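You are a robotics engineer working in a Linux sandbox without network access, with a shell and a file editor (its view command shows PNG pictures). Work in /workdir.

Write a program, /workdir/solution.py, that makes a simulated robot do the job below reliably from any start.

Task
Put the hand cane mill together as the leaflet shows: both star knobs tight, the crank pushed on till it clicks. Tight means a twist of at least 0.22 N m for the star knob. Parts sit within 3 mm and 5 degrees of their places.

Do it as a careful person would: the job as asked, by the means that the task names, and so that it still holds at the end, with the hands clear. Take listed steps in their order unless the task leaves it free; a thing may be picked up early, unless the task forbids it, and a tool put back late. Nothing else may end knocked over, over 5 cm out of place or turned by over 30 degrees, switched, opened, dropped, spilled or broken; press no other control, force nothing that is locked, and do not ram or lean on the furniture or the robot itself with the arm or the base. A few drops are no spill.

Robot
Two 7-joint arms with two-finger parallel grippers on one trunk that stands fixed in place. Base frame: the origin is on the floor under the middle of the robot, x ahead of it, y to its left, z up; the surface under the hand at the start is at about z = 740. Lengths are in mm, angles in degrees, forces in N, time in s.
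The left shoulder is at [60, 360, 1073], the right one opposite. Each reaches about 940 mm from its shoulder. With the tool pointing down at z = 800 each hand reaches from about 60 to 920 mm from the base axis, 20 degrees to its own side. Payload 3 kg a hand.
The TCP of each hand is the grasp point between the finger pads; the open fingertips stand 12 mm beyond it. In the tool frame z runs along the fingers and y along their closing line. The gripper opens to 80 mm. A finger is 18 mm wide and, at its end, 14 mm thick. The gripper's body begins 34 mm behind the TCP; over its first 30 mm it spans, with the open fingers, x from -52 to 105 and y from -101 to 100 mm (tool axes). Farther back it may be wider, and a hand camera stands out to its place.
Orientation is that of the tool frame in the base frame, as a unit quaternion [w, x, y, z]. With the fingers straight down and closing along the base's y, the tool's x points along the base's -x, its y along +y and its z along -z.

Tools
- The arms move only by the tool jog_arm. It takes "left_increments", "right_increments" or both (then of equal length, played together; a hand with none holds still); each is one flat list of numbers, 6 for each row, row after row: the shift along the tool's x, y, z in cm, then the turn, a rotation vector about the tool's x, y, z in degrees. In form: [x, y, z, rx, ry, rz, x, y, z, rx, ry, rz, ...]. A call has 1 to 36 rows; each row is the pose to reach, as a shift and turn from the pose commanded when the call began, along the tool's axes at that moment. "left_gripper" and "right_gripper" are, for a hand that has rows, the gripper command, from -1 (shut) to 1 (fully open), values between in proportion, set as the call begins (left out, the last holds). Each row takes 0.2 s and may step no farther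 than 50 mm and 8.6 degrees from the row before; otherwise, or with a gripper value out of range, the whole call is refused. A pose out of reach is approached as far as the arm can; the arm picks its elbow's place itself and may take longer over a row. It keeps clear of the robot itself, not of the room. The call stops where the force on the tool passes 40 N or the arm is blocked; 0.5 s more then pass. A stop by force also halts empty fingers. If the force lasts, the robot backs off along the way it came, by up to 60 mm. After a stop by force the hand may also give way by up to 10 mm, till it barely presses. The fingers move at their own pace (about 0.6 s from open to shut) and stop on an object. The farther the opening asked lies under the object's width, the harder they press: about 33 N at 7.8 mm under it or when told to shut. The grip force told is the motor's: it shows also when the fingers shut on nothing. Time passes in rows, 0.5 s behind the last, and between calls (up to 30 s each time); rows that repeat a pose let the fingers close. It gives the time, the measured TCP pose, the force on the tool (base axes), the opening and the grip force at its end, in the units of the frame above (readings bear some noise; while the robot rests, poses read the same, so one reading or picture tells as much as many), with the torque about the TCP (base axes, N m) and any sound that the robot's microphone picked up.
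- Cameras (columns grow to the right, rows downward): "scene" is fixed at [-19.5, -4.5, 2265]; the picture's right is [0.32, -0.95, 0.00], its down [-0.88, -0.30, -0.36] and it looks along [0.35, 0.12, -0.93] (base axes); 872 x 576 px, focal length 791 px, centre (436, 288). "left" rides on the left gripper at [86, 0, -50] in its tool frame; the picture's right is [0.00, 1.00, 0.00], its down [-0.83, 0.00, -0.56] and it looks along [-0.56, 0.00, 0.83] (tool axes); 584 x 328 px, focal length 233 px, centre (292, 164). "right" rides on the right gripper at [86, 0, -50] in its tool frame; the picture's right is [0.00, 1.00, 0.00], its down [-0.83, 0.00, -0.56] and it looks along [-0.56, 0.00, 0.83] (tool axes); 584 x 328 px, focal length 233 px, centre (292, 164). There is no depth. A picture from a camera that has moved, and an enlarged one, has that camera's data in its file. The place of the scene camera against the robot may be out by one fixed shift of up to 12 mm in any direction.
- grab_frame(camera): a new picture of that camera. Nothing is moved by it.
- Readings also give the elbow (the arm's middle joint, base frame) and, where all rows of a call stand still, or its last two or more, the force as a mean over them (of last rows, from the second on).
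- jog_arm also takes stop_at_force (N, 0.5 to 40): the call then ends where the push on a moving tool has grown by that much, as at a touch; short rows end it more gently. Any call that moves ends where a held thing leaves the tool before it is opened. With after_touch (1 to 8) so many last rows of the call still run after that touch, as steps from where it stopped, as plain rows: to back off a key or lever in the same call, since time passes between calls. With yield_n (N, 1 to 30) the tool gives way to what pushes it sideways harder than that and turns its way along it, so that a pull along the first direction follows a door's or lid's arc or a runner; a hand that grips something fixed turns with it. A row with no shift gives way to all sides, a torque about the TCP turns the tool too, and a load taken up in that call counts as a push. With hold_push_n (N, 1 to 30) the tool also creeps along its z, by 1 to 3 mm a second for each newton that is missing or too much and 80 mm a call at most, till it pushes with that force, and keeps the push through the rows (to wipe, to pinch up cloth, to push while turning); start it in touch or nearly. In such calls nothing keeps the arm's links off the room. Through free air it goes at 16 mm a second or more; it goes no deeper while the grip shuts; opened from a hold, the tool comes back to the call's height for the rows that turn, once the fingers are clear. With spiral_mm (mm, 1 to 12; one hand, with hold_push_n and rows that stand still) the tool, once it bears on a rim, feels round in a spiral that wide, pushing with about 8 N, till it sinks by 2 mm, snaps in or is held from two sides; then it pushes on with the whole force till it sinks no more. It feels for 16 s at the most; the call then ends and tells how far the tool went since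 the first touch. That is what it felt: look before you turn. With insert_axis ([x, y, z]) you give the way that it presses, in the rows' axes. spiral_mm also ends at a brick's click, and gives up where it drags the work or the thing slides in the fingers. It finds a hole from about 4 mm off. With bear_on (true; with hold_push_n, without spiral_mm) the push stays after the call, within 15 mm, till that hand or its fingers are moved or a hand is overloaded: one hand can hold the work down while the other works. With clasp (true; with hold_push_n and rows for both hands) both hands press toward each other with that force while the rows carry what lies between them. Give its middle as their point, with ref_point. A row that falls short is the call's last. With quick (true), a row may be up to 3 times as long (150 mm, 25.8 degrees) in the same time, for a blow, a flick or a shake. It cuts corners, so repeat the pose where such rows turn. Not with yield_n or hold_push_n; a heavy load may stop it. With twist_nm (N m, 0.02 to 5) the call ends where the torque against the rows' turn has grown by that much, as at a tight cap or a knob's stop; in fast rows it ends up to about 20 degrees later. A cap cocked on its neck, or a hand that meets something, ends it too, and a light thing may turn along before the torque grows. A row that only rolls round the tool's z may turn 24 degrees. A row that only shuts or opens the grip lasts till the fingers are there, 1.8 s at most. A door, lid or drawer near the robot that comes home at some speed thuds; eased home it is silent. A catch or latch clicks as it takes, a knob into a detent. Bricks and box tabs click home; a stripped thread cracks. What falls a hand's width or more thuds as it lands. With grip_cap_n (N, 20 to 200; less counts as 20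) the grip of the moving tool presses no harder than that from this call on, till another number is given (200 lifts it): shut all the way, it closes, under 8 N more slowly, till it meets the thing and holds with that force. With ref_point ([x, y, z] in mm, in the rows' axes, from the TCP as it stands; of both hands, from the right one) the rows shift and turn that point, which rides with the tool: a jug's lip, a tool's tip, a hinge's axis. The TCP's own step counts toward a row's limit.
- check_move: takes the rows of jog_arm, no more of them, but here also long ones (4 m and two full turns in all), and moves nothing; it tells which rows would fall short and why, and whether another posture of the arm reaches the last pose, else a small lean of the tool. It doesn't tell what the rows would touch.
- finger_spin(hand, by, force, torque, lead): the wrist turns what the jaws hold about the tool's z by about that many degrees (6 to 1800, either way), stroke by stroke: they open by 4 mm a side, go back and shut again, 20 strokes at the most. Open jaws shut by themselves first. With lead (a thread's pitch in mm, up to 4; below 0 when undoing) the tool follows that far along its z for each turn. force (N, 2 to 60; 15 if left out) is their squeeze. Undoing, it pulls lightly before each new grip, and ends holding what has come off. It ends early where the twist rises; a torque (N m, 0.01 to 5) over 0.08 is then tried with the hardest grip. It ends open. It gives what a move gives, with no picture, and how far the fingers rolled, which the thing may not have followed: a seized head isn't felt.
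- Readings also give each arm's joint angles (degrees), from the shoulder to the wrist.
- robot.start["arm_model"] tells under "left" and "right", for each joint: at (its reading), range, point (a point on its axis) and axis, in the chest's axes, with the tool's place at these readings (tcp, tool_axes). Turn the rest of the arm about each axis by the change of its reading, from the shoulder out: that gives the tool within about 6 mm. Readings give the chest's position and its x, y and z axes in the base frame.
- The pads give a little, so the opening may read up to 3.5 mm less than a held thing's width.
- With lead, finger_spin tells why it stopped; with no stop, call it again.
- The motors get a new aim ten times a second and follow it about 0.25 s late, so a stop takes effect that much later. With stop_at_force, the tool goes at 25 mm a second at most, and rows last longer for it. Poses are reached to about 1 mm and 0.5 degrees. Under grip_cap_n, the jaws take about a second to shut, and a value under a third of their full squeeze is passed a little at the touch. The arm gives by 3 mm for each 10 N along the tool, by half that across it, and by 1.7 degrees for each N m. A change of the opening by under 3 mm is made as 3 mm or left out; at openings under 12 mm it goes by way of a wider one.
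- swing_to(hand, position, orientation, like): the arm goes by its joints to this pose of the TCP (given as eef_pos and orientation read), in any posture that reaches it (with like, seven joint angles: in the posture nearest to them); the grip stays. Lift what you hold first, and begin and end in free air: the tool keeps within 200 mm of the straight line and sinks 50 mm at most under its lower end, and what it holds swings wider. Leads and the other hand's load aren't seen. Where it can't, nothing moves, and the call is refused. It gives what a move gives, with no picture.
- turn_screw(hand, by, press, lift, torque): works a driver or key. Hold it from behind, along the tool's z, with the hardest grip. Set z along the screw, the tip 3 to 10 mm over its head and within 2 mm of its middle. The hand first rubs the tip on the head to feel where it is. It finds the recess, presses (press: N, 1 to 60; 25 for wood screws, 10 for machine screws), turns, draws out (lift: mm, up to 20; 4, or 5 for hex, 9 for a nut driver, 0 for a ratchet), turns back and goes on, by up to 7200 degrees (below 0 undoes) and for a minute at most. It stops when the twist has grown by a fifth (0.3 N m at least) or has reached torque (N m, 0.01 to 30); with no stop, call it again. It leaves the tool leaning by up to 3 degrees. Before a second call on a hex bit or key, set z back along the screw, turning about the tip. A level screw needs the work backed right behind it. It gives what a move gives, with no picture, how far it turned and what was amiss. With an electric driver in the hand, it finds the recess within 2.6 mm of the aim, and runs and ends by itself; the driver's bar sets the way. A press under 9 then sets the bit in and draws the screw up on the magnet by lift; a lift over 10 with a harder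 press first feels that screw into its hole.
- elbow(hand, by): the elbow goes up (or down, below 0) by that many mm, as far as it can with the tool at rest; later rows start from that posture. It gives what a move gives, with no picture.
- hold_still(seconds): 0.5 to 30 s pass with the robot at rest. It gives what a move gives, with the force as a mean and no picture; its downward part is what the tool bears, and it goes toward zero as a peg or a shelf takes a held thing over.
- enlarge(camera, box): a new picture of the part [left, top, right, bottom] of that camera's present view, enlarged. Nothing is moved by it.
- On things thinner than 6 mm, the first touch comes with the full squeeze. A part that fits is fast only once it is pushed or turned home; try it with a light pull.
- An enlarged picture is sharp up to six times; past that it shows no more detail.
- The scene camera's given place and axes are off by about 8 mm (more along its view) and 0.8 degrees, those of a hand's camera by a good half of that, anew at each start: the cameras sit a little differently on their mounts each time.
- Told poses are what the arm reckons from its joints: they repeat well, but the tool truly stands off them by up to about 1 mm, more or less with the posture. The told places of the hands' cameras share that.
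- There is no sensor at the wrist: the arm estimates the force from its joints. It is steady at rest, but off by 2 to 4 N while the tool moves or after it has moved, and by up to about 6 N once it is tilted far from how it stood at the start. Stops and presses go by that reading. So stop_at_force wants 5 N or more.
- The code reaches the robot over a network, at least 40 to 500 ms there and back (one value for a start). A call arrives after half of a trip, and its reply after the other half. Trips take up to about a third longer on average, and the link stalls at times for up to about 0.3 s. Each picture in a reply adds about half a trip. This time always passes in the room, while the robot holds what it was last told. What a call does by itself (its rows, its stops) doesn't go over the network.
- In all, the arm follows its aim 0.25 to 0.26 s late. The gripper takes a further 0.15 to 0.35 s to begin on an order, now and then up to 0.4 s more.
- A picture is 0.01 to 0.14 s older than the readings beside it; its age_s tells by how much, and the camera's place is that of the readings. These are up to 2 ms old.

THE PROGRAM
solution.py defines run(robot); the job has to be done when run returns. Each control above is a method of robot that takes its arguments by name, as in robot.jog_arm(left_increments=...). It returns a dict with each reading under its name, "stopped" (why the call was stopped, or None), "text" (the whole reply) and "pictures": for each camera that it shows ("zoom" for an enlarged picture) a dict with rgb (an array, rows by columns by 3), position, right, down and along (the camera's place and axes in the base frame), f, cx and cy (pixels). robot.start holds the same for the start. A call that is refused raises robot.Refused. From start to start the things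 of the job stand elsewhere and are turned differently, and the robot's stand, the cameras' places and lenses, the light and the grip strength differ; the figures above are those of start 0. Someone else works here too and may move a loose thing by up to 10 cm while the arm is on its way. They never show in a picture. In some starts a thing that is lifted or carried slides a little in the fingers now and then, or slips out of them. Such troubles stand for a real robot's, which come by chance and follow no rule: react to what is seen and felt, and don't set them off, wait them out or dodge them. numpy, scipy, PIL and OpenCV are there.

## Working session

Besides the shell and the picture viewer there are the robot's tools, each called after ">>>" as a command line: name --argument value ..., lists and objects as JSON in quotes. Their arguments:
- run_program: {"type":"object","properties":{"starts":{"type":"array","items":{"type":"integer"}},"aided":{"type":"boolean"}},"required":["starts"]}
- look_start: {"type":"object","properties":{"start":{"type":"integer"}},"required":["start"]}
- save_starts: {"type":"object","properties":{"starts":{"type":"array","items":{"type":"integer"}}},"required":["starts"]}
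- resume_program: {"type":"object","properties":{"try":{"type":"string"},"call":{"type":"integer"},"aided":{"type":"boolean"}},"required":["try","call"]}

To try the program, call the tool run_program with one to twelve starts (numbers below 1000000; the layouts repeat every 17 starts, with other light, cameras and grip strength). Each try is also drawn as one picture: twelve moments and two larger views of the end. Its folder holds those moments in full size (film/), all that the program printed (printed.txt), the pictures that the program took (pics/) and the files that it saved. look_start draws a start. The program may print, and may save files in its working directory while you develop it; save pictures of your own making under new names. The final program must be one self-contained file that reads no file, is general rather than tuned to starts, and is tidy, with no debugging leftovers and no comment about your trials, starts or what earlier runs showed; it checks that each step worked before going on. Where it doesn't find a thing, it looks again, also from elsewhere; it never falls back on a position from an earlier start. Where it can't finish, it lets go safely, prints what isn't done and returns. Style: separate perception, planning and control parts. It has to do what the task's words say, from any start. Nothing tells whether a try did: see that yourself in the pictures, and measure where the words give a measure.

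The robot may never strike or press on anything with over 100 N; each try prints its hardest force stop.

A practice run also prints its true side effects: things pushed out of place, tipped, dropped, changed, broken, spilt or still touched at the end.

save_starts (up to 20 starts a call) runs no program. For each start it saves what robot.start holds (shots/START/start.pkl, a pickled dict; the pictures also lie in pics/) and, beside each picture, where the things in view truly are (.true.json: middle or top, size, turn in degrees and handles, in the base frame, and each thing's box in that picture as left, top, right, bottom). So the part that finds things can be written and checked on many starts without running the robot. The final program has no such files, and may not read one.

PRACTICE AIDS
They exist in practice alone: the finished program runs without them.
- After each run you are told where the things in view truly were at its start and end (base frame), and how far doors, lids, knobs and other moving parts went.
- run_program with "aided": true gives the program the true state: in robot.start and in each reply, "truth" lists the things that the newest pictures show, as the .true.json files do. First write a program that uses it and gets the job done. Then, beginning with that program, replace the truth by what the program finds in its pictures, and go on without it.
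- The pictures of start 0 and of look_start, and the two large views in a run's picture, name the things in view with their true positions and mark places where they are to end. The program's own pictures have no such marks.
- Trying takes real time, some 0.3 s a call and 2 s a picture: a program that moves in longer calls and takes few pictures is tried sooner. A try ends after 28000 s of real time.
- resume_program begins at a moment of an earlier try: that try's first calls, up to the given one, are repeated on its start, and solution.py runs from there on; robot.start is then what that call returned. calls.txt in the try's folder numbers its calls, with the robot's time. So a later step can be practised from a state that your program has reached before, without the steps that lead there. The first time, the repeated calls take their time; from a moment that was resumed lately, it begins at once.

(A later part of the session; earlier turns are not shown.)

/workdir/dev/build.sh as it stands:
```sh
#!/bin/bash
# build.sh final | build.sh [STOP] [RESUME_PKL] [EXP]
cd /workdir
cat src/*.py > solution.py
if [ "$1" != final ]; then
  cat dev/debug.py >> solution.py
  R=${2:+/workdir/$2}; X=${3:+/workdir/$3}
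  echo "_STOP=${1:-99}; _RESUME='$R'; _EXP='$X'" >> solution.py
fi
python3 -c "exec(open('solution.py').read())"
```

>>> run_program --starts '[108353,31245,73,89,101,108,109,110,111,112]' --aided true

```text
start 108353: the program ran to its end; ended at 377 s after 200 calls; force stops 0; side effects: none; picture: runs/062_start108353/film.png
truly, at the start (base frame, mm): juice pan middle [501.0, 329.0, 752.0], turned -150.0 degrees; pulp sieve middle [585.0, 648.0, 750.0], turned -110.0 degrees; low bearing block middle [807.0, -242.0, 749.0], turned -158.0 degrees; tall bearing block middle [402.0, 71.0, 764.0], turned 46.0 degrees; pinned bearing block middle [716.0, -170.0, 755.0], turned -172.0 degrees; rubber buffer middle [553.0, -379.0, 748.0], turned 32.0 degrees; low bearing block middle [522.0, -199.0, 749.0], turned -28.0 degrees; tall bearing block middle [499.0, -127.0, 764.0], turned -150.0 degrees; pinned bearing block middle [452.0, -20.0, 755.0], turned -88.0 degrees; rubber buffer middle [551.0, -314.0, 748.0], turned 133.0 degrees; short roller middle [634.0, 430.0, 776.0], turned -4.0 degrees; long roller middle [716.0, 410.0, 776.0], turned -4.0 degrees; bridge plate middle [706.0, 29.0, 759.0], turned -115.0 degrees; gear cover middle [790.0, 351.0, 811.0], turned -2.0 degrees; star knob middle [425.0, -281.0, 754.0], turned -104.0 degrees; star knob middle [416.0, -90.0, 754.0], turned 121.0 degrees
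truly, at the end (base frame, mm): juice pan middle [553.0, 113.0, 762.0], turned 91.0 degrees; pulp sieve middle [553.0, 113.0, 772.0], turned 91.0 degrees; low bearing block middle [552.0, 171.0, 803.0], turned -89.0 degrees; tall bearing block middle [402.0, 71.0, 764.0], turned 46.0 degrees; pinned bearing block middle [716.0, -170.0, 755.0], turned -172.0 degrees; rubber buffer middle [553.0, -379.0, 748.0], turned 32.0 degrees; low bearing block middle [554.0, 55.0, 803.0], turned 91.0 degrees; tall bearing block middle [499.0, -127.0, 764.0], turned -150.0 degrees; pinned bearing block middle [452.0, -20.0, 755.0], turned -88.0 degrees; rubber buffer middle [551.0, -314.0, 748.0], turned 133.0 degrees; short roller middle [553.0, 123.0, 812.0], turned 1.0 degrees; long roller middle [716.0, 410.0, 776.0], turned -4.0 degrees; bridge plate middle [706.0, 29.0, 759.0], turned -115.0 degrees; gear cover middle [790.0, 351.0, 811.0], turned -2.0 degrees; star knob middle [425.0, -281.0, 754.0], turned -104.0 degrees; star knob middle [416.0, -90.0, 754.0], turned 121.0 degrees
Not fitted: tall bearing block, tall bearing block, long roller, pinned bearing block, pinned bearing block, rubber buffer, rubber buffer, bridge plate, star knob, star knob, gear cover, crank.
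EXC SystemExit('stop')
filled 5 cpu 36 wall 410 rss 217

start 31245: the program ran to its end; ended at 553 s after 289 calls; force stops 0; side effects: none; picture: runs/062_start31245/film.png
truly, at the start (base frame, mm): juice pan middle [466.0, 344.0, 752.0], turned 78.0 degrees; pulp sieve middle [484.0, 510.0, 750.0], turned -76.0 degrees; low bearing block middle [681.0, 25.0, 749.0], turned -70.0 degrees; tall bearing block middle [822.0, -72.0, 764.0], turned 76.0 degrees; pinned bearing block middle [435.0, 164.0, 755.0], turned 168.0 degrees; rubber buffer middle [456.0, -301.0, 748.0], turned 136.0 degrees; low bearing block middle [708.0, -80.0, 749.0], turned 96.0 degrees; tall bearing block middle [598.0, -22.0, 764.0], turned 126.0 degrees; pinned bearing block middle [721.0, -176.0, 755.0], turned -91.0 degrees; rubber buffer middle [653.0, -272.0, 748.0], turned 159.0 degrees; short roller middle [613.0, 475.0, 776.0], turned 15.0 degrees; long roller middle [697.0, 485.0, 776.0], turned 15.0 degrees; bridge plate middle [715.0, 196.0, 759.0], turned -66.0 degrees; gear cover middle [704.0, 684.0, 811.0], turned 67.0 degrees; star knob middle [595.0, -359.0, 754.0], turned 80.0 degrees; star knob middle [393.0, -5.0, 754.0], turned -143.0 degrees
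truly, at the end (base frame, mm): juice pan middle [552.0, 168.0, 762.0], turned 93.0 degrees; pulp sieve middle [552.0, 168.0, 772.0], turned -88.0 degrees; low bearing block middle [555.0, 111.0, 803.0], turned 92.0 degrees; tall bearing block middle [822.0, -72.0, 764.0], turned 76.0 degrees; pinned bearing block middle [435.0, 164.0, 755.0], turned 168.0 degrees; rubber buffer middle [456.0, -301.0, 748.0], turned 136.0 degrees; low bearing block middle [550.0, 226.0, 803.0], turned -87.0 degrees; tall bearing block middle [598.0, -22.0, 764.0], turned 126.0 degrees; pinned bearing block middle [721.0, -176.0, 755.0], turned -91.0 degrees; rubber buffer middle [653.0, -272.0, 748.0], turned 159.0 degrees; short roller middle [552.0, 180.0, 812.0], turned 2.0 degrees; long roller middle [697.0, 485.0, 776.0], turned 15.0 degrees; bridge plate middle [715.0, 196.0, 759.0], turned -66.0 degrees; gear cover middle [704.0, 684.0, 811.0], turned 67.0 degrees; star knob middle [595.0, -359.0, 754.0], turned 80.0 degrees; star knob middle [393.0, -5.0, 754.0], turned -143.0 degrees
Not fitted: tall bearing block, tall bearing block, long roller, pinned bearing block, pinned bearing block, rubber buffer, rubber buffer, bridge plate, star knob, star knob, gear cover, crank.
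EXC SystemExit('stop')
filled 5 cpu 69 wall 591 rss 211

start 73: the program ran to its end; ended at 309 s after 190 calls; force stops 0; side effects: none; picture: runs/062_start73/film.png
truly, at the start (base frame, mm): juice pan middle [407.0, 314.0, 752.0], turned 125.0 degrees; pulp sieve middle [537.0, 515.0, 750.0], turned 32.0 degrees; low bearing block middle [528.0, -3.0, 749.0], turned -8.0 degrees; tall bearing block middle [675.0, -38.0, 764.0], turned 178.0 degrees; pinned bearing block middle [710.0, 65.0, 755.0], turned 165.0 degrees; rubber buffer middle [631.0, 29.0, 748.0], turned 146.0 degrees; low bearing block middle [604.0, -65.0, 749.0], turned 88.0 degrees; tall bearing block middle [867.0, -307.0, 764.0], turned 164.0 degrees; pinned bearing block middle [452.0, 177.0, 755.0], turned 9.0 degrees; rubber buffer middle [456.0, -191.0, 748.0], turned -116.0 degrees; short roller middle [694.0, 396.0, 776.0], turned 21.0 degrees; long roller middle [777.0, 413.0, 776.0], turned 21.0 degrees; bridge plate middle [794.0, 143.0, 759.0], turned -73.0 degrees; gear cover middle [721.0, 572.0, 811.0], turned -115.0 degrees; star knob middle [844.0, -8.0, 754.0], turned 26.0 degrees; star knob middle [480.0, -253.0, 754.0], turned -118.0 degrees
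truly, at the end (base frame, mm): juice pan middle [622.0, 179.0, 762.0], turned 94.0 degrees; pulp sieve middle [622.0, 179.0, 772.0], turned -86.0 degrees; low bearing block middle [627.0, 122.0, 803.0], turned 95.0 degrees; tall bearing block middle [675.0, -38.0, 764.0], turned 178.0 degrees; pinned bearing block middle [710.0, 65.0, 755.0], turned 165.0 degrees; rubber buffer middle [631.0, 29.0, 748.0], turned 146.0 degrees; low bearing block middle [618.0, 238.0, 803.0], turned 94.0 degrees; tall bearing block middle [867.0, -307.0, 764.0], turned 164.0 degrees; pinned bearing block middle [452.0, 177.0, 755.0], turned 9.0 degrees; rubber buffer middle [456.0, -191.0, 748.0], turned -116.0 degrees; short roller middle [621.0, 190.0, 812.0], turned 4.0 degrees; long roller middle [777.0, 413.0, 776.0], turned 21.0 degrees; bridge plate middle [794.0, 143.0, 759.0], turned -73.0 degrees; gear cover middle [721.0, 572.0, 811.0], turned -115.0 degrees; star knob middle [844.0, -8.0, 754.0], turned 26.0 degrees; star knob middle [480.0, -253.0, 754.0], turned -118.0 degrees
Not fitted: tall bearing block, tall bearing block, long roller, pinned bearing block, pinned bearing block, rubber buffer, rubber buffer, bridge plate, star knob, star knob, gear cover, crank.
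EXC SystemExit('stop')
filled 5 cpu 38 wall 354 rss 217

start 89: the program ran to its end; ended at 328 s after 200 calls; force stops 0; side effects: none; picture: runs/062_start89/film.png
truly, at the start (base frame, mm): juice pan middle [398.0, 294.0, 752.0], turned -125.0 degrees; low bearing block middle [710.0, 1.0, 749.0], turned 170.0 degrees; tall bearing block middle [592.0, -77.0, 764.0], turned -3.0 degrees; pinned bearing block middle [300.0, 170.0, 755.0], turned 109.0 degrees; rubber buffer middle [505.0, 43.0, 748.0], turned -41.0 degrees; low bearing block middle [429.0, 181.0, 749.0], turned -27.0 degrees; tall bearing block middle [577.0, 44.0, 764.0], turned 86.0 degrees; pinned bearing block middle [597.0, -10.0, 755.0], turned 147.0 degrees; rubber buffer middle [789.0, -161.0, 748.0], turned 115.0 degrees; short roller middle [654.0, 399.0, 776.0], turned -1.0 degrees; long roller middle [737.0, 384.0, 776.0], turned -1.0 degrees; bridge plate middle [682.0, 184.0, 759.0], turned -76.0 degrees; gear cover middle [684.0, 585.0, 811.0], turned -40.0 degrees; star knob middle [488.0, -35.0, 754.0], turned 118.0 degrees; star knob middle [480.0, -192.0, 754.0], turned -105.0 degrees; crank middle [674.0, -228.0, 753.0], turned -11.0 degrees
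truly, at the end (base frame, mm): juice pan middle [533.0, 163.0, 762.0], turned -91.0 degrees; pulp sieve middle [533.0, 162.0, 772.0], turned -91.0 degrees; low bearing block middle [532.0, 105.0, 803.0], turned -91.0 degrees; tall bearing block middle [592.0, -77.0, 764.0], turned -3.0 degrees; pinned bearing block middle [300.0, 170.0, 755.0], turned 109.0 degrees; rubber buffer middle [505.0, 43.0, 748.0], turned -41.0 degrees; low bearing block middle [534.0, 221.0, 803.0], turned 89.0 degrees; tall bearing block middle [577.0, 44.0, 764.0], turned 86.0 degrees; pinned bearing block middle [597.0, -10.0, 755.0], turned 147.0 degrees; rubber buffer middle [789.0, -161.0, 748.0], turned 115.0 degrees; short roller middle [533.0, 173.0, 812.0], turned -1.0 degrees; long roller middle [737.0, 384.0, 776.0], turned -1.0 degrees; bridge plate middle [682.0, 184.0, 759.0], turned -76.0 degrees; gear cover middle [684.0, 585.0, 811.0], turned -40.0 degrees; star knob middle [488.0, -35.0, 754.0], turned 118.0 degrees; star knob middle [480.0, -192.0, 754.0], turned -105.0 degrees
Not fitted: tall bearing block, tall bearing block, long roller, pinned bearing block, pinned bearing block, rubber buffer, rubber buffer, bridge plate, star knob, star knob, gear cover, crank.
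EXC SystemExit('stop')
filled 5 cpu 39 wall 367 rss 216

start 101: the program ran to its end; ended at 365 s after 207 calls; force stops 0; side effects: none; picture: runs/062_start101/film.png
truly, at the start (base frame, mm): juice pan middle [466.0, 344.0, 752.0], turned 78.0 degrees; pulp sieve middle [484.0, 510.0, 750.0], turned -76.0 degrees; low bearing block middle [681.0, 25.0, 749.0], turned -70.0 degrees; tall bearing block middle [822.0, -72.0, 764.0], turned 76.0 degrees; pinned bearing block middle [435.0, 164.0, 755.0], turned 168.0 degrees; rubber buffer middle [456.0, -301.0, 748.0], turned 136.0 degrees; low bearing block middle [708.0, -79.0, 749.0], turned 96.0 degrees; tall bearing block middle [598.0, -22.0, 764.0], turned 126.0 degrees; pinned bearing block middle [721.0, -175.0, 755.0], turned -91.0 degrees; rubber buffer middle [653.0, -272.0, 748.0], turned 159.0 degrees; short roller middle [612.0, 475.0, 776.0], turned 15.0 degrees; long roller middle [697.0, 485.0, 776.0], turned 15.0 degrees; bridge plate middle [715.0, 196.0, 759.0], turned -66.0 degrees; gear cover middle [704.0, 684.0, 811.0], turned 67.0 degrees; star knob middle [595.0, -359.0, 754.0], turned 80.0 degrees; star knob middle [393.0, -5.0, 754.0], turned -143.0 degrees
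truly, at the end (base frame, mm): juice pan middle [552.0, 168.0, 762.0], turned 93.0 degrees; pulp sieve middle [552.0, 168.0, 772.0], turned -87.0 degrees; low bearing block middle [555.0, 111.0, 803.0], turned 93.0 degrees; tall bearing block middle [822.0, -72.0, 764.0], turned 76.0 degrees; pinned bearing block middle [435.0, 164.0, 755.0], turned 168.0 degrees; rubber buffer middle [456.0, -301.0, 748.0], turned 136.0 degrees; low bearing block middle [549.0, 227.0, 803.0], turned -87.0 degrees; tall bearing block middle [598.0, -22.0, 764.0], turned 126.0 degrees; pinned bearing block middle [721.0, -175.0, 755.0], turned -91.0 degrees; rubber buffer middle [653.0, -272.0, 748.0], turned 159.0 degrees; short roller middle [552.0, 179.0, 812.0], turned 3.0 degrees; long roller middle [697.0, 485.0, 776.0], turned 15.0 degrees; bridge plate middle [715.0, 196.0, 759.0], turned -66.0 degrees; gear cover middle [704.0, 684.0, 811.0], turned 67.0 degrees; star knob middle [595.0, -359.0, 754.0], turned 80.0 degrees; star knob middle [393.0, -5.0, 754.0], turned -143.0 degrees
Not fitted: tall bearing block, tall bearing block, long roller, pinned bearing block, pinned bearing block, rubber buffer, rubber buffer, bridge plate, star knob, star knob, gear cover, crank.
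EXC SystemExit('stop')
filled 5 cpu 43 wall 404 rss 215

start 108: the program ran to its end; ended at 416 s after 215 calls; force stops 0; side effects: none; picture: runs/062_start108/film.png
truly, at the start (base frame, mm): juice pan middle [428.0, 331.0, 752.0], turned -37.0 degrees; pulp sieve middle [447.0, 506.0, 750.0], turned 90.0 degrees; low bearing block middle [827.0, -97.0, 749.0], turned 106.0 degrees; tall bearing block middle [427.0, -37.0, 764.0], turned -62.0 degrees; pinned bearing block middle [768.0, 117.0, 755.0], turned -87.0 degrees; rubber buffer middle [556.0, -152.0, 748.0], turned -41.0 degrees; low bearing block middle [570.0, -97.0, 749.0], turned 168.0 degrees; tall bearing block middle [630.0, -334.0, 764.0], turned -154.0 degrees; pinned bearing block middle [437.0, -228.0, 755.0], turned 79.0 degrees; rubber buffer middle [565.0, -383.0, 748.0], turned -62.0 degrees; short roller middle [661.0, 290.0, 776.0], turned -9.0 degrees; long roller middle [741.0, 263.0, 776.0], turned -9.0 degrees; bridge plate middle [758.0, 4.0, 759.0], turned -85.0 degrees; gear cover middle [717.0, 554.0, 811.0], turned 118.0 degrees; star knob middle [692.0, -75.0, 754.0], turned -152.0 degrees; star knob middle [674.0, -186.0, 754.0], turned 6.0 degrees
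truly, at the end (base frame, mm): juice pan middle [593.0, 49.0, 762.0], turned -85.0 degrees; pulp sieve middle [593.0, 50.0, 772.0], turned 95.0 degrees; low bearing block middle [588.0, 108.0, 803.0], turned -85.0 degrees; tall bearing block middle [427.0, -37.0, 764.0], turned -62.0 degrees; pinned bearing block middle [768.0, 117.0, 755.0], turned -87.0 degrees; rubber buffer middle [556.0, -152.0, 748.0], turned -41.0 degrees; low bearing block middle [598.0, -8.0, 803.0], turned 95.0 degrees; tall bearing block middle [630.0, -334.0, 764.0], turned -154.0 degrees; pinned bearing block middle [437.0, -228.0, 755.0], turned 79.0 degrees; rubber buffer middle [565.0, -383.0, 748.0], turned -62.0 degrees; short roller middle [593.0, 61.0, 812.0], turned 5.0 degrees; long roller middle [741.0, 263.0, 776.0], turned -9.0 degrees; bridge plate middle [758.0, 4.0, 759.0], turned -85.0 degrees; gear cover middle [717.0, 554.0, 811.0], turned 118.0 degrees; star knob middle [692.0, -75.0, 754.0], turned -152.0 degrees; star knob middle [674.0, -186.0, 754.0], turned 6.0 degrees
Not fitted: tall bearing block, tall bearing block, long roller, pinned bearing block, pinned bearing block, rubber buffer, rubber buffer, bridge plate, star knob, star knob, gear cover, crank.
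EXC SystemExit('stop')
filled 5 cpu 37 wall 451 rss 218

start 109: the program ran to its end; ended at 485 s after 247 calls; force stops 0; side effects: none; picture: runs/062_start109/film.png
truly, at the start (base frame, mm): juice pan middle [439.0, 226.0, 752.0], turned 17.0 degrees; pulp sieve middle [685.0, 520.0, 750.0], turned -71.0 degrees; low bearing block middle [505.0, -106.0, 749.0], turned 118.0 degrees; tall bearing block middle [634.0, -236.0, 764.0], turned 61.0 degrees; pinned bearing block middle [535.0, -452.0, 755.0], turned -138.0 degrees; rubber buffer middle [803.0, -204.0, 748.0], turned 17.0 degrees; low bearing block middle [773.0, -128.0, 749.0], turned -68.0 degrees; tall bearing block middle [625.0, -120.0, 764.0], turned -142.0 degrees; pinned bearing block middle [800.0, 49.0, 755.0], turned 168.0 degrees; rubber buffer middle [498.0, -183.0, 748.0], turned -122.0 degrees; short roller middle [639.0, 290.0, 776.0], turned 6.0 degrees; long roller middle [724.0, 285.0, 776.0], turned 6.0 degrees; bridge plate middle [739.0, -3.0, 759.0], turned -88.0 degrees; gear cover middle [697.0, 119.0, 811.0], turned -14.0 degrees; star knob middle [664.0, -53.0, 754.0], turned -121.0 degrees; star knob middle [487.0, -307.0, 754.0], turned 146.0 degrees
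truly, at the end (base frame, mm): juice pan middle [576.0, 51.0, 762.0], turned 93.0 degrees; pulp sieve middle [578.0, 52.0, 772.0], turned -88.0 degrees; low bearing block middle [580.0, -7.0, 803.0], turned -88.0 degrees; tall bearing block middle [634.0, -236.0, 764.0], turned 61.0 degrees; pinned bearing block middle [535.0, -452.0, 755.0], turned -138.0 degrees; rubber buffer middle [803.0, -204.0, 748.0], turned 17.0 degrees; low bearing block middle [575.0, 110.0, 803.0], turned 92.0 degrees; tall bearing block middle [625.0, -120.0, 764.0], turned -142.0 degrees; pinned bearing block middle [800.0, 49.0, 755.0], turned 168.0 degrees; rubber buffer middle [498.0, -183.0, 748.0], turned -122.0 degrees; short roller middle [577.0, 61.0, 812.0], turned 3.0 degrees; long roller middle [724.0, 285.0, 776.0], turned 6.0 degrees; bridge plate middle [739.0, -3.0, 759.0], turned -88.0 degrees; gear cover middle [451.0, 450.0, 811.0], turned -60.0 degrees; star knob middle [664.0, -53.0, 754.0], turned -121.0 degrees; star knob middle [487.0, -307.0, 754.0], turned 146.0 degrees
Not fitted: tall bearing block, tall bearing block, long roller, pinned bearing block, pinned bearing block, rubber buffer, rubber buffer, bridge plate, star knob, star knob, gear cover, crank.
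EXC SystemExit('stop')
filled 5 cpu 46 wall 505 rss 217

start 110: the program ran to its end; ended at 455 s after 233 calls; force stops 0; side effects: none; picture: runs/062_start110/film.png
truly, at the start (base frame, mm): juice pan middle [526.0, 415.0, 752.0], turned 153.0 degrees; pulp sieve middle [606.0, 627.0, 750.0], turned -25.0 degrees; low bearing block middle [618.0, -42.0, 749.0], turned -173.0 degrees; tall bearing block middle [752.0, 224.0, 764.0], turned 156.0 degrees; pinned bearing block middle [503.0, 51.0, 755.0], turned -136.0 degrees; rubber buffer middle [596.0, -122.0, 748.0], turned -9.0 degrees; low bearing block middle [648.0, 38.0, 749.0], turned 19.0 degrees; tall bearing block middle [391.0, -95.0, 764.0], turned 46.0 degrees; pinned bearing block middle [435.0, 277.0, 755.0], turned -105.0 degrees; rubber buffer middle [342.0, 7.0, 748.0], turned -42.0 degrees; short roller middle [651.0, 454.0, 776.0], turned 6.0 degrees; long roller middle [736.0, 450.0, 776.0], turned 6.0 degrees; bridge plate middle [759.0, 112.0, 759.0], turned -101.0 degrees; gear cover middle [791.0, 638.0, 811.0], turned 158.0 degrees; star knob middle [564.0, 88.0, 754.0], turned 168.0 degrees; star knob middle [703.0, -61.0, 754.0], turned 99.0 degrees
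truly, at the end (base frame, mm): juice pan middle [592.0, 194.0, 762.0], turned 91.0 degrees; pulp sieve middle [593.0, 193.0, 772.0], turned -89.0 degrees; low bearing block middle [591.0, 251.0, 803.0], turned -88.0 degrees; tall bearing block middle [752.0, 224.0, 764.0], turned 156.0 degrees; pinned bearing block middle [503.0, 51.0, 755.0], turned -136.0 degrees; rubber buffer middle [596.0, -122.0, 748.0], turned -9.0 degrees; low bearing block middle [594.0, 135.0, 803.0], turned -88.0 degrees; tall bearing block middle [391.0, -95.0, 764.0], turned 46.0 degrees; pinned bearing block middle [435.0, 277.0, 755.0], turned -105.0 degrees; rubber buffer middle [342.0, 7.0, 748.0], turned -42.0 degrees; short roller middle [593.0, 204.0, 812.0], turned 2.0 degrees; long roller middle [736.0, 450.0, 776.0], turned 6.0 degrees; bridge plate middle [759.0, 112.0, 759.0], turned -101.0 degrees; gear cover middle [791.0, 638.0, 811.0], turned 158.0 degrees; star knob middle [564.0, 88.0, 754.0], turned 168.0 degrees; star knob middle [703.0, -61.0, 754.0], turned 99.0 degrees
Not fitted: tall bearing block, tall bearing block, long roller, pinned bearing block, pinned bearing block, rubber buffer, rubber buffer, bridge plate, star knob, star knob, gear cover, crank.
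EXC SystemExit('stop')
filled 5 cpu 49 wall 466 rss 210

start 111: the program ran to its end; ended at 604 s after 287 calls; force stops 0; side effects: none; picture: runs/062_start111/film.png
truly, at the start (base frame, mm): juice pan middle [546.0, 269.0, 752.0], turned -69.0 degrees; pulp sieve middle [474.0, 387.0, 750.0], turned -85.0 degrees; low bearing block middle [485.0, 59.0, 749.0], turned 5.0 degrees; tall bearing block middle [507.0, -277.0, 764.0], turned -44.0 degrees; pinned bearing block middle [671.0, -439.0, 755.0], turned 43.0 degrees; rubber buffer middle [493.0, 2.0, 748.0], turned 26.0 degrees; low bearing block middle [490.0, -92.0, 749.0], turned 122.0 degrees; tall bearing block middle [740.0, -181.0, 764.0], turned -143.0 degrees; pinned bearing block middle [891.0, -158.0, 755.0], turned -176.0 degrees; rubber buffer middle [628.0, -374.0, 748.0], turned 65.0 degrees; short roller middle [701.0, 362.0, 776.0], turned -12.0 degrees; long roller middle [780.0, 331.0, 776.0], turned -12.0 degrees; bridge plate middle [770.0, 140.0, 759.0], turned -102.0 degrees; gear cover middle [456.0, 508.0, 811.0], turned -103.0 degrees; star knob middle [729.0, 1.0, 754.0], turned 120.0 degrees; star knob middle [666.0, -112.0, 754.0], turned 4.0 degrees
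truly, at the end (base frame, mm): juice pan middle [608.0, 74.0, 762.0], turned -88.0 degrees; pulp sieve middle [608.0, 74.0, 772.0], turned 91.0 degrees; low bearing block middle [606.0, 132.0, 803.0], turned 92.0 degrees; tall bearing block middle [507.0, -277.0, 764.0], turned -44.0 degrees; pinned bearing block middle [671.0, -439.0, 755.0], turned 43.0 degrees; rubber buffer middle [493.0, 2.0, 748.0], turned 26.0 degrees; low bearing block middle [610.0, 16.0, 803.0], turned -88.0 degrees; tall bearing block middle [740.0, -181.0, 764.0], turned -143.0 degrees; pinned bearing block middle [891.0, -158.0, 755.0], turned -176.0 degrees; rubber buffer middle [628.0, -374.0, 748.0], turned 65.0 degrees; short roller middle [608.0, 84.0, 812.0], turned 2.0 degrees; long roller middle [780.0, 331.0, 776.0], turned -12.0 degrees; bridge plate middle [770.0, 140.0, 759.0], turned -102.0 degrees; gear cover middle [456.0, 508.0, 811.0], turned -103.0 degrees; star knob middle [729.0, 1.0, 754.0], turned 120.0 degrees; star knob middle [666.0, -112.0, 754.0], turned 4.0 degrees
Not fitted: tall bearing block, tall bearing block, long roller, pinned bearing block, pinned bearing block, rubber buffer, rubber buffer, bridge plate, star knob, star knob, gear cover, crank.
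EXC SystemExit('stop')
filled 5 cpu 61 wall 565 rss 181

start 112: the program ran to its end; ended at 377 s after 212 calls; force stops 0; side effects: none; picture: runs/062_start112/film.png
truly, at the start (base frame, mm): juice pan middle [366.0, 215.0, 752.0], turned 161.0 degrees; pulp sieve middle [414.0, 492.0, 750.0], turned -74.0 degrees; low bearing block middle [635.0, 89.0, 749.0], turned -89.0 degrees; tall bearing block middle [685.0, 303.0, 764.0], turned 10.0 degrees; pinned bearing block middle [641.0, -314.0, 755.0], turned -174.0 degrees; rubber buffer middle [406.0, -70.0, 748.0], turned -53.0 degrees; low bearing block middle [622.0, -127.0, 749.0], turned -179.0 degrees; tall bearing block middle [527.0, -215.0, 764.0], turned 175.0 degrees; pinned bearing block middle [646.0, 25.0, 755.0], turned 89.0 degrees; rubber buffer middle [725.0, 1.0, 748.0], turned -100.0 degrees; short roller middle [605.0, 440.0, 776.0], turned 31.0 degrees; long roller middle [684.0, 471.0, 776.0], turned 31.0 degrees; bridge plate middle [741.0, 135.0, 759.0], turned -87.0 degrees; gear cover middle [725.0, 636.0, 811.0], turned 97.0 degrees; star knob middle [808.0, -169.0, 754.0], turned -124.0 degrees; star knob middle [450.0, -329.0, 754.0], turned 137.0 degrees
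truly, at the end (base frame, mm): juice pan middle [543.0, 198.0, 762.0], turned 96.0 degrees; pulp sieve middle [543.0, 199.0, 772.0], turned -84.0 degrees; low bearing block middle [537.0, 257.0, 803.0], turned 95.0 degrees; tall bearing block middle [685.0, 303.0, 764.0], turned 10.0 degrees; pinned bearing block middle [641.0, -314.0, 755.0], turned -174.0 degrees; rubber buffer middle [406.0, -70.0, 748.0], turned -53.0 degrees; low bearing block middle [549.0, 141.0, 803.0], turned 96.0 degrees; tall bearing block middle [527.0, -215.0, 764.0], turned 175.0 degrees; pinned bearing block middle [646.0, 25.0, 755.0], turned 89.0 degrees; rubber buffer middle [725.0, 1.0, 748.0], turned -100.0 degrees; short roller middle [542.0, 210.0, 812.0], turned 6.0 degrees; long roller middle [684.0, 471.0, 776.0], turned 31.0 degrees; bridge plate middle [741.0, 135.0, 759.0], turned -87.0 degrees; gear cover middle [725.0, 636.0, 811.0], turned 97.0 degrees; star knob middle [808.0, -169.0, 754.0], turned -124.0 degrees; star knob middle [450.0, -329.0, 754.0], turned 137.0 degrees
Not fitted: tall bearing block, tall bearing block, long roller, pinned bearing block, pinned bearing block, rubber buffer, rubber buffer, bridge plate, star knob, star knob, gear cover, crank.
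EXC SystemExit('stop')
filled 5 cpu 39 wall 406 rss 208
```

```bash
cd /workdir; for d in runs/062_start*; do echo "== $d"; grep -E "SETBACK|pan_error|MOVE" $d/log.txt | cut -c1-130; done
```

```text
== runs/062_start101
PLAN short roller left MOVE from [616 467] to [425 -158 763] cost 2+2 w 43.6 lean 0
PLAN short roller left MOVE from [615 465] to [425 -158 763] cost 2+2 w 43.6 lean 0
pan_error [0.4 0.2 0.0]
== runs/062_start108
pan_error [0.4 -0.1 0.0]
PLAN low bearing block right MOVE from [828 -98] to [750 -480 740] cost 4+3 w 25 lean 6
== runs/062_start108353
pan_error [0.1 0.6 0.0]
== runs/062_start109
PLAN pulp sieve left MOVE from [683 524] to [360 0 740] cost 4+2 w 4.8 lean 0
pan_error [-0.2 -0.8 0.0]
PLAN gear cover left MOVE from [696 120] to [450 450 740] cost 2+3 w 72 lean 0
PLAN gear cover left MOVE from [696 120] to [450 450 740] cost 2+4 w 72 lean 0
== runs/062_start110
!! SETBACK the juice pan slipped out of the fingers
pan_error [0.4 1.5 0.0]
== runs/062_start111
pan_error [0.2 -0.1 0.0]
!! SETBACK the low bearing block slipped out of the fingers
!! SETBACK the right arm refused a move: it found no way there; nothing moved
== runs/062_start112
pan_error [-0.0 -0.7 0.0]
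== runs/062_start31245
PLAN short roller left MOVE from [615 466] to [425 -158 763] cost 2+2 w 43.6 lean 0
PLAN short roller left MOVE from [615 465] to [425 -158 763] cost 2+2 w 43.6 lean 0
!! SETBACK the pulp sieve slipped out of the fingers
pan_error [-0.1 0.1 0.0]
!! SETBACK the low bearing block slipped out of the fingers
== runs/062_start73
pan_error [0.1 0.4 0.0]
== runs/062_start89
pan_error [-0.0 -0.2 0.0]
```

```bash
cd /workdir && awk 'length>120' src/*.py; bash dev/build.sh final && cp solution.py dev/final_v11.py && rm -rf dev/src_v11 && cp -r src dev/src_v11; wc -l solution.py; python3 - <<'E'
import glob
done={int(d.split('start')[1]) for d in glob.glob('/workdir/runs/*_start*') if d.split('start')[1].isdigit()}
import random; random.seed(5)
out=[]
for lay in (7,9,11,13,15,0,1,3,5,12,14,16):
    n=random.randrange(8000,58000)*17+lay
    assert n not in done and n<1000000
    out.append(n)
print(out)
E
grep -nE "open\(|pickle|_log|_G\b|truth" solution.py | head
```

```text
2421 solution.py
[829981, 420589, 962432, 535445, 905248, 960313, 862428, 726515, 168305, 654767, 413471, 859043]
1693:    def is_open(self, seat, solids):
1705:        for pose in seat.entries(self.scene) * self.is_open(seat, solids):
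```

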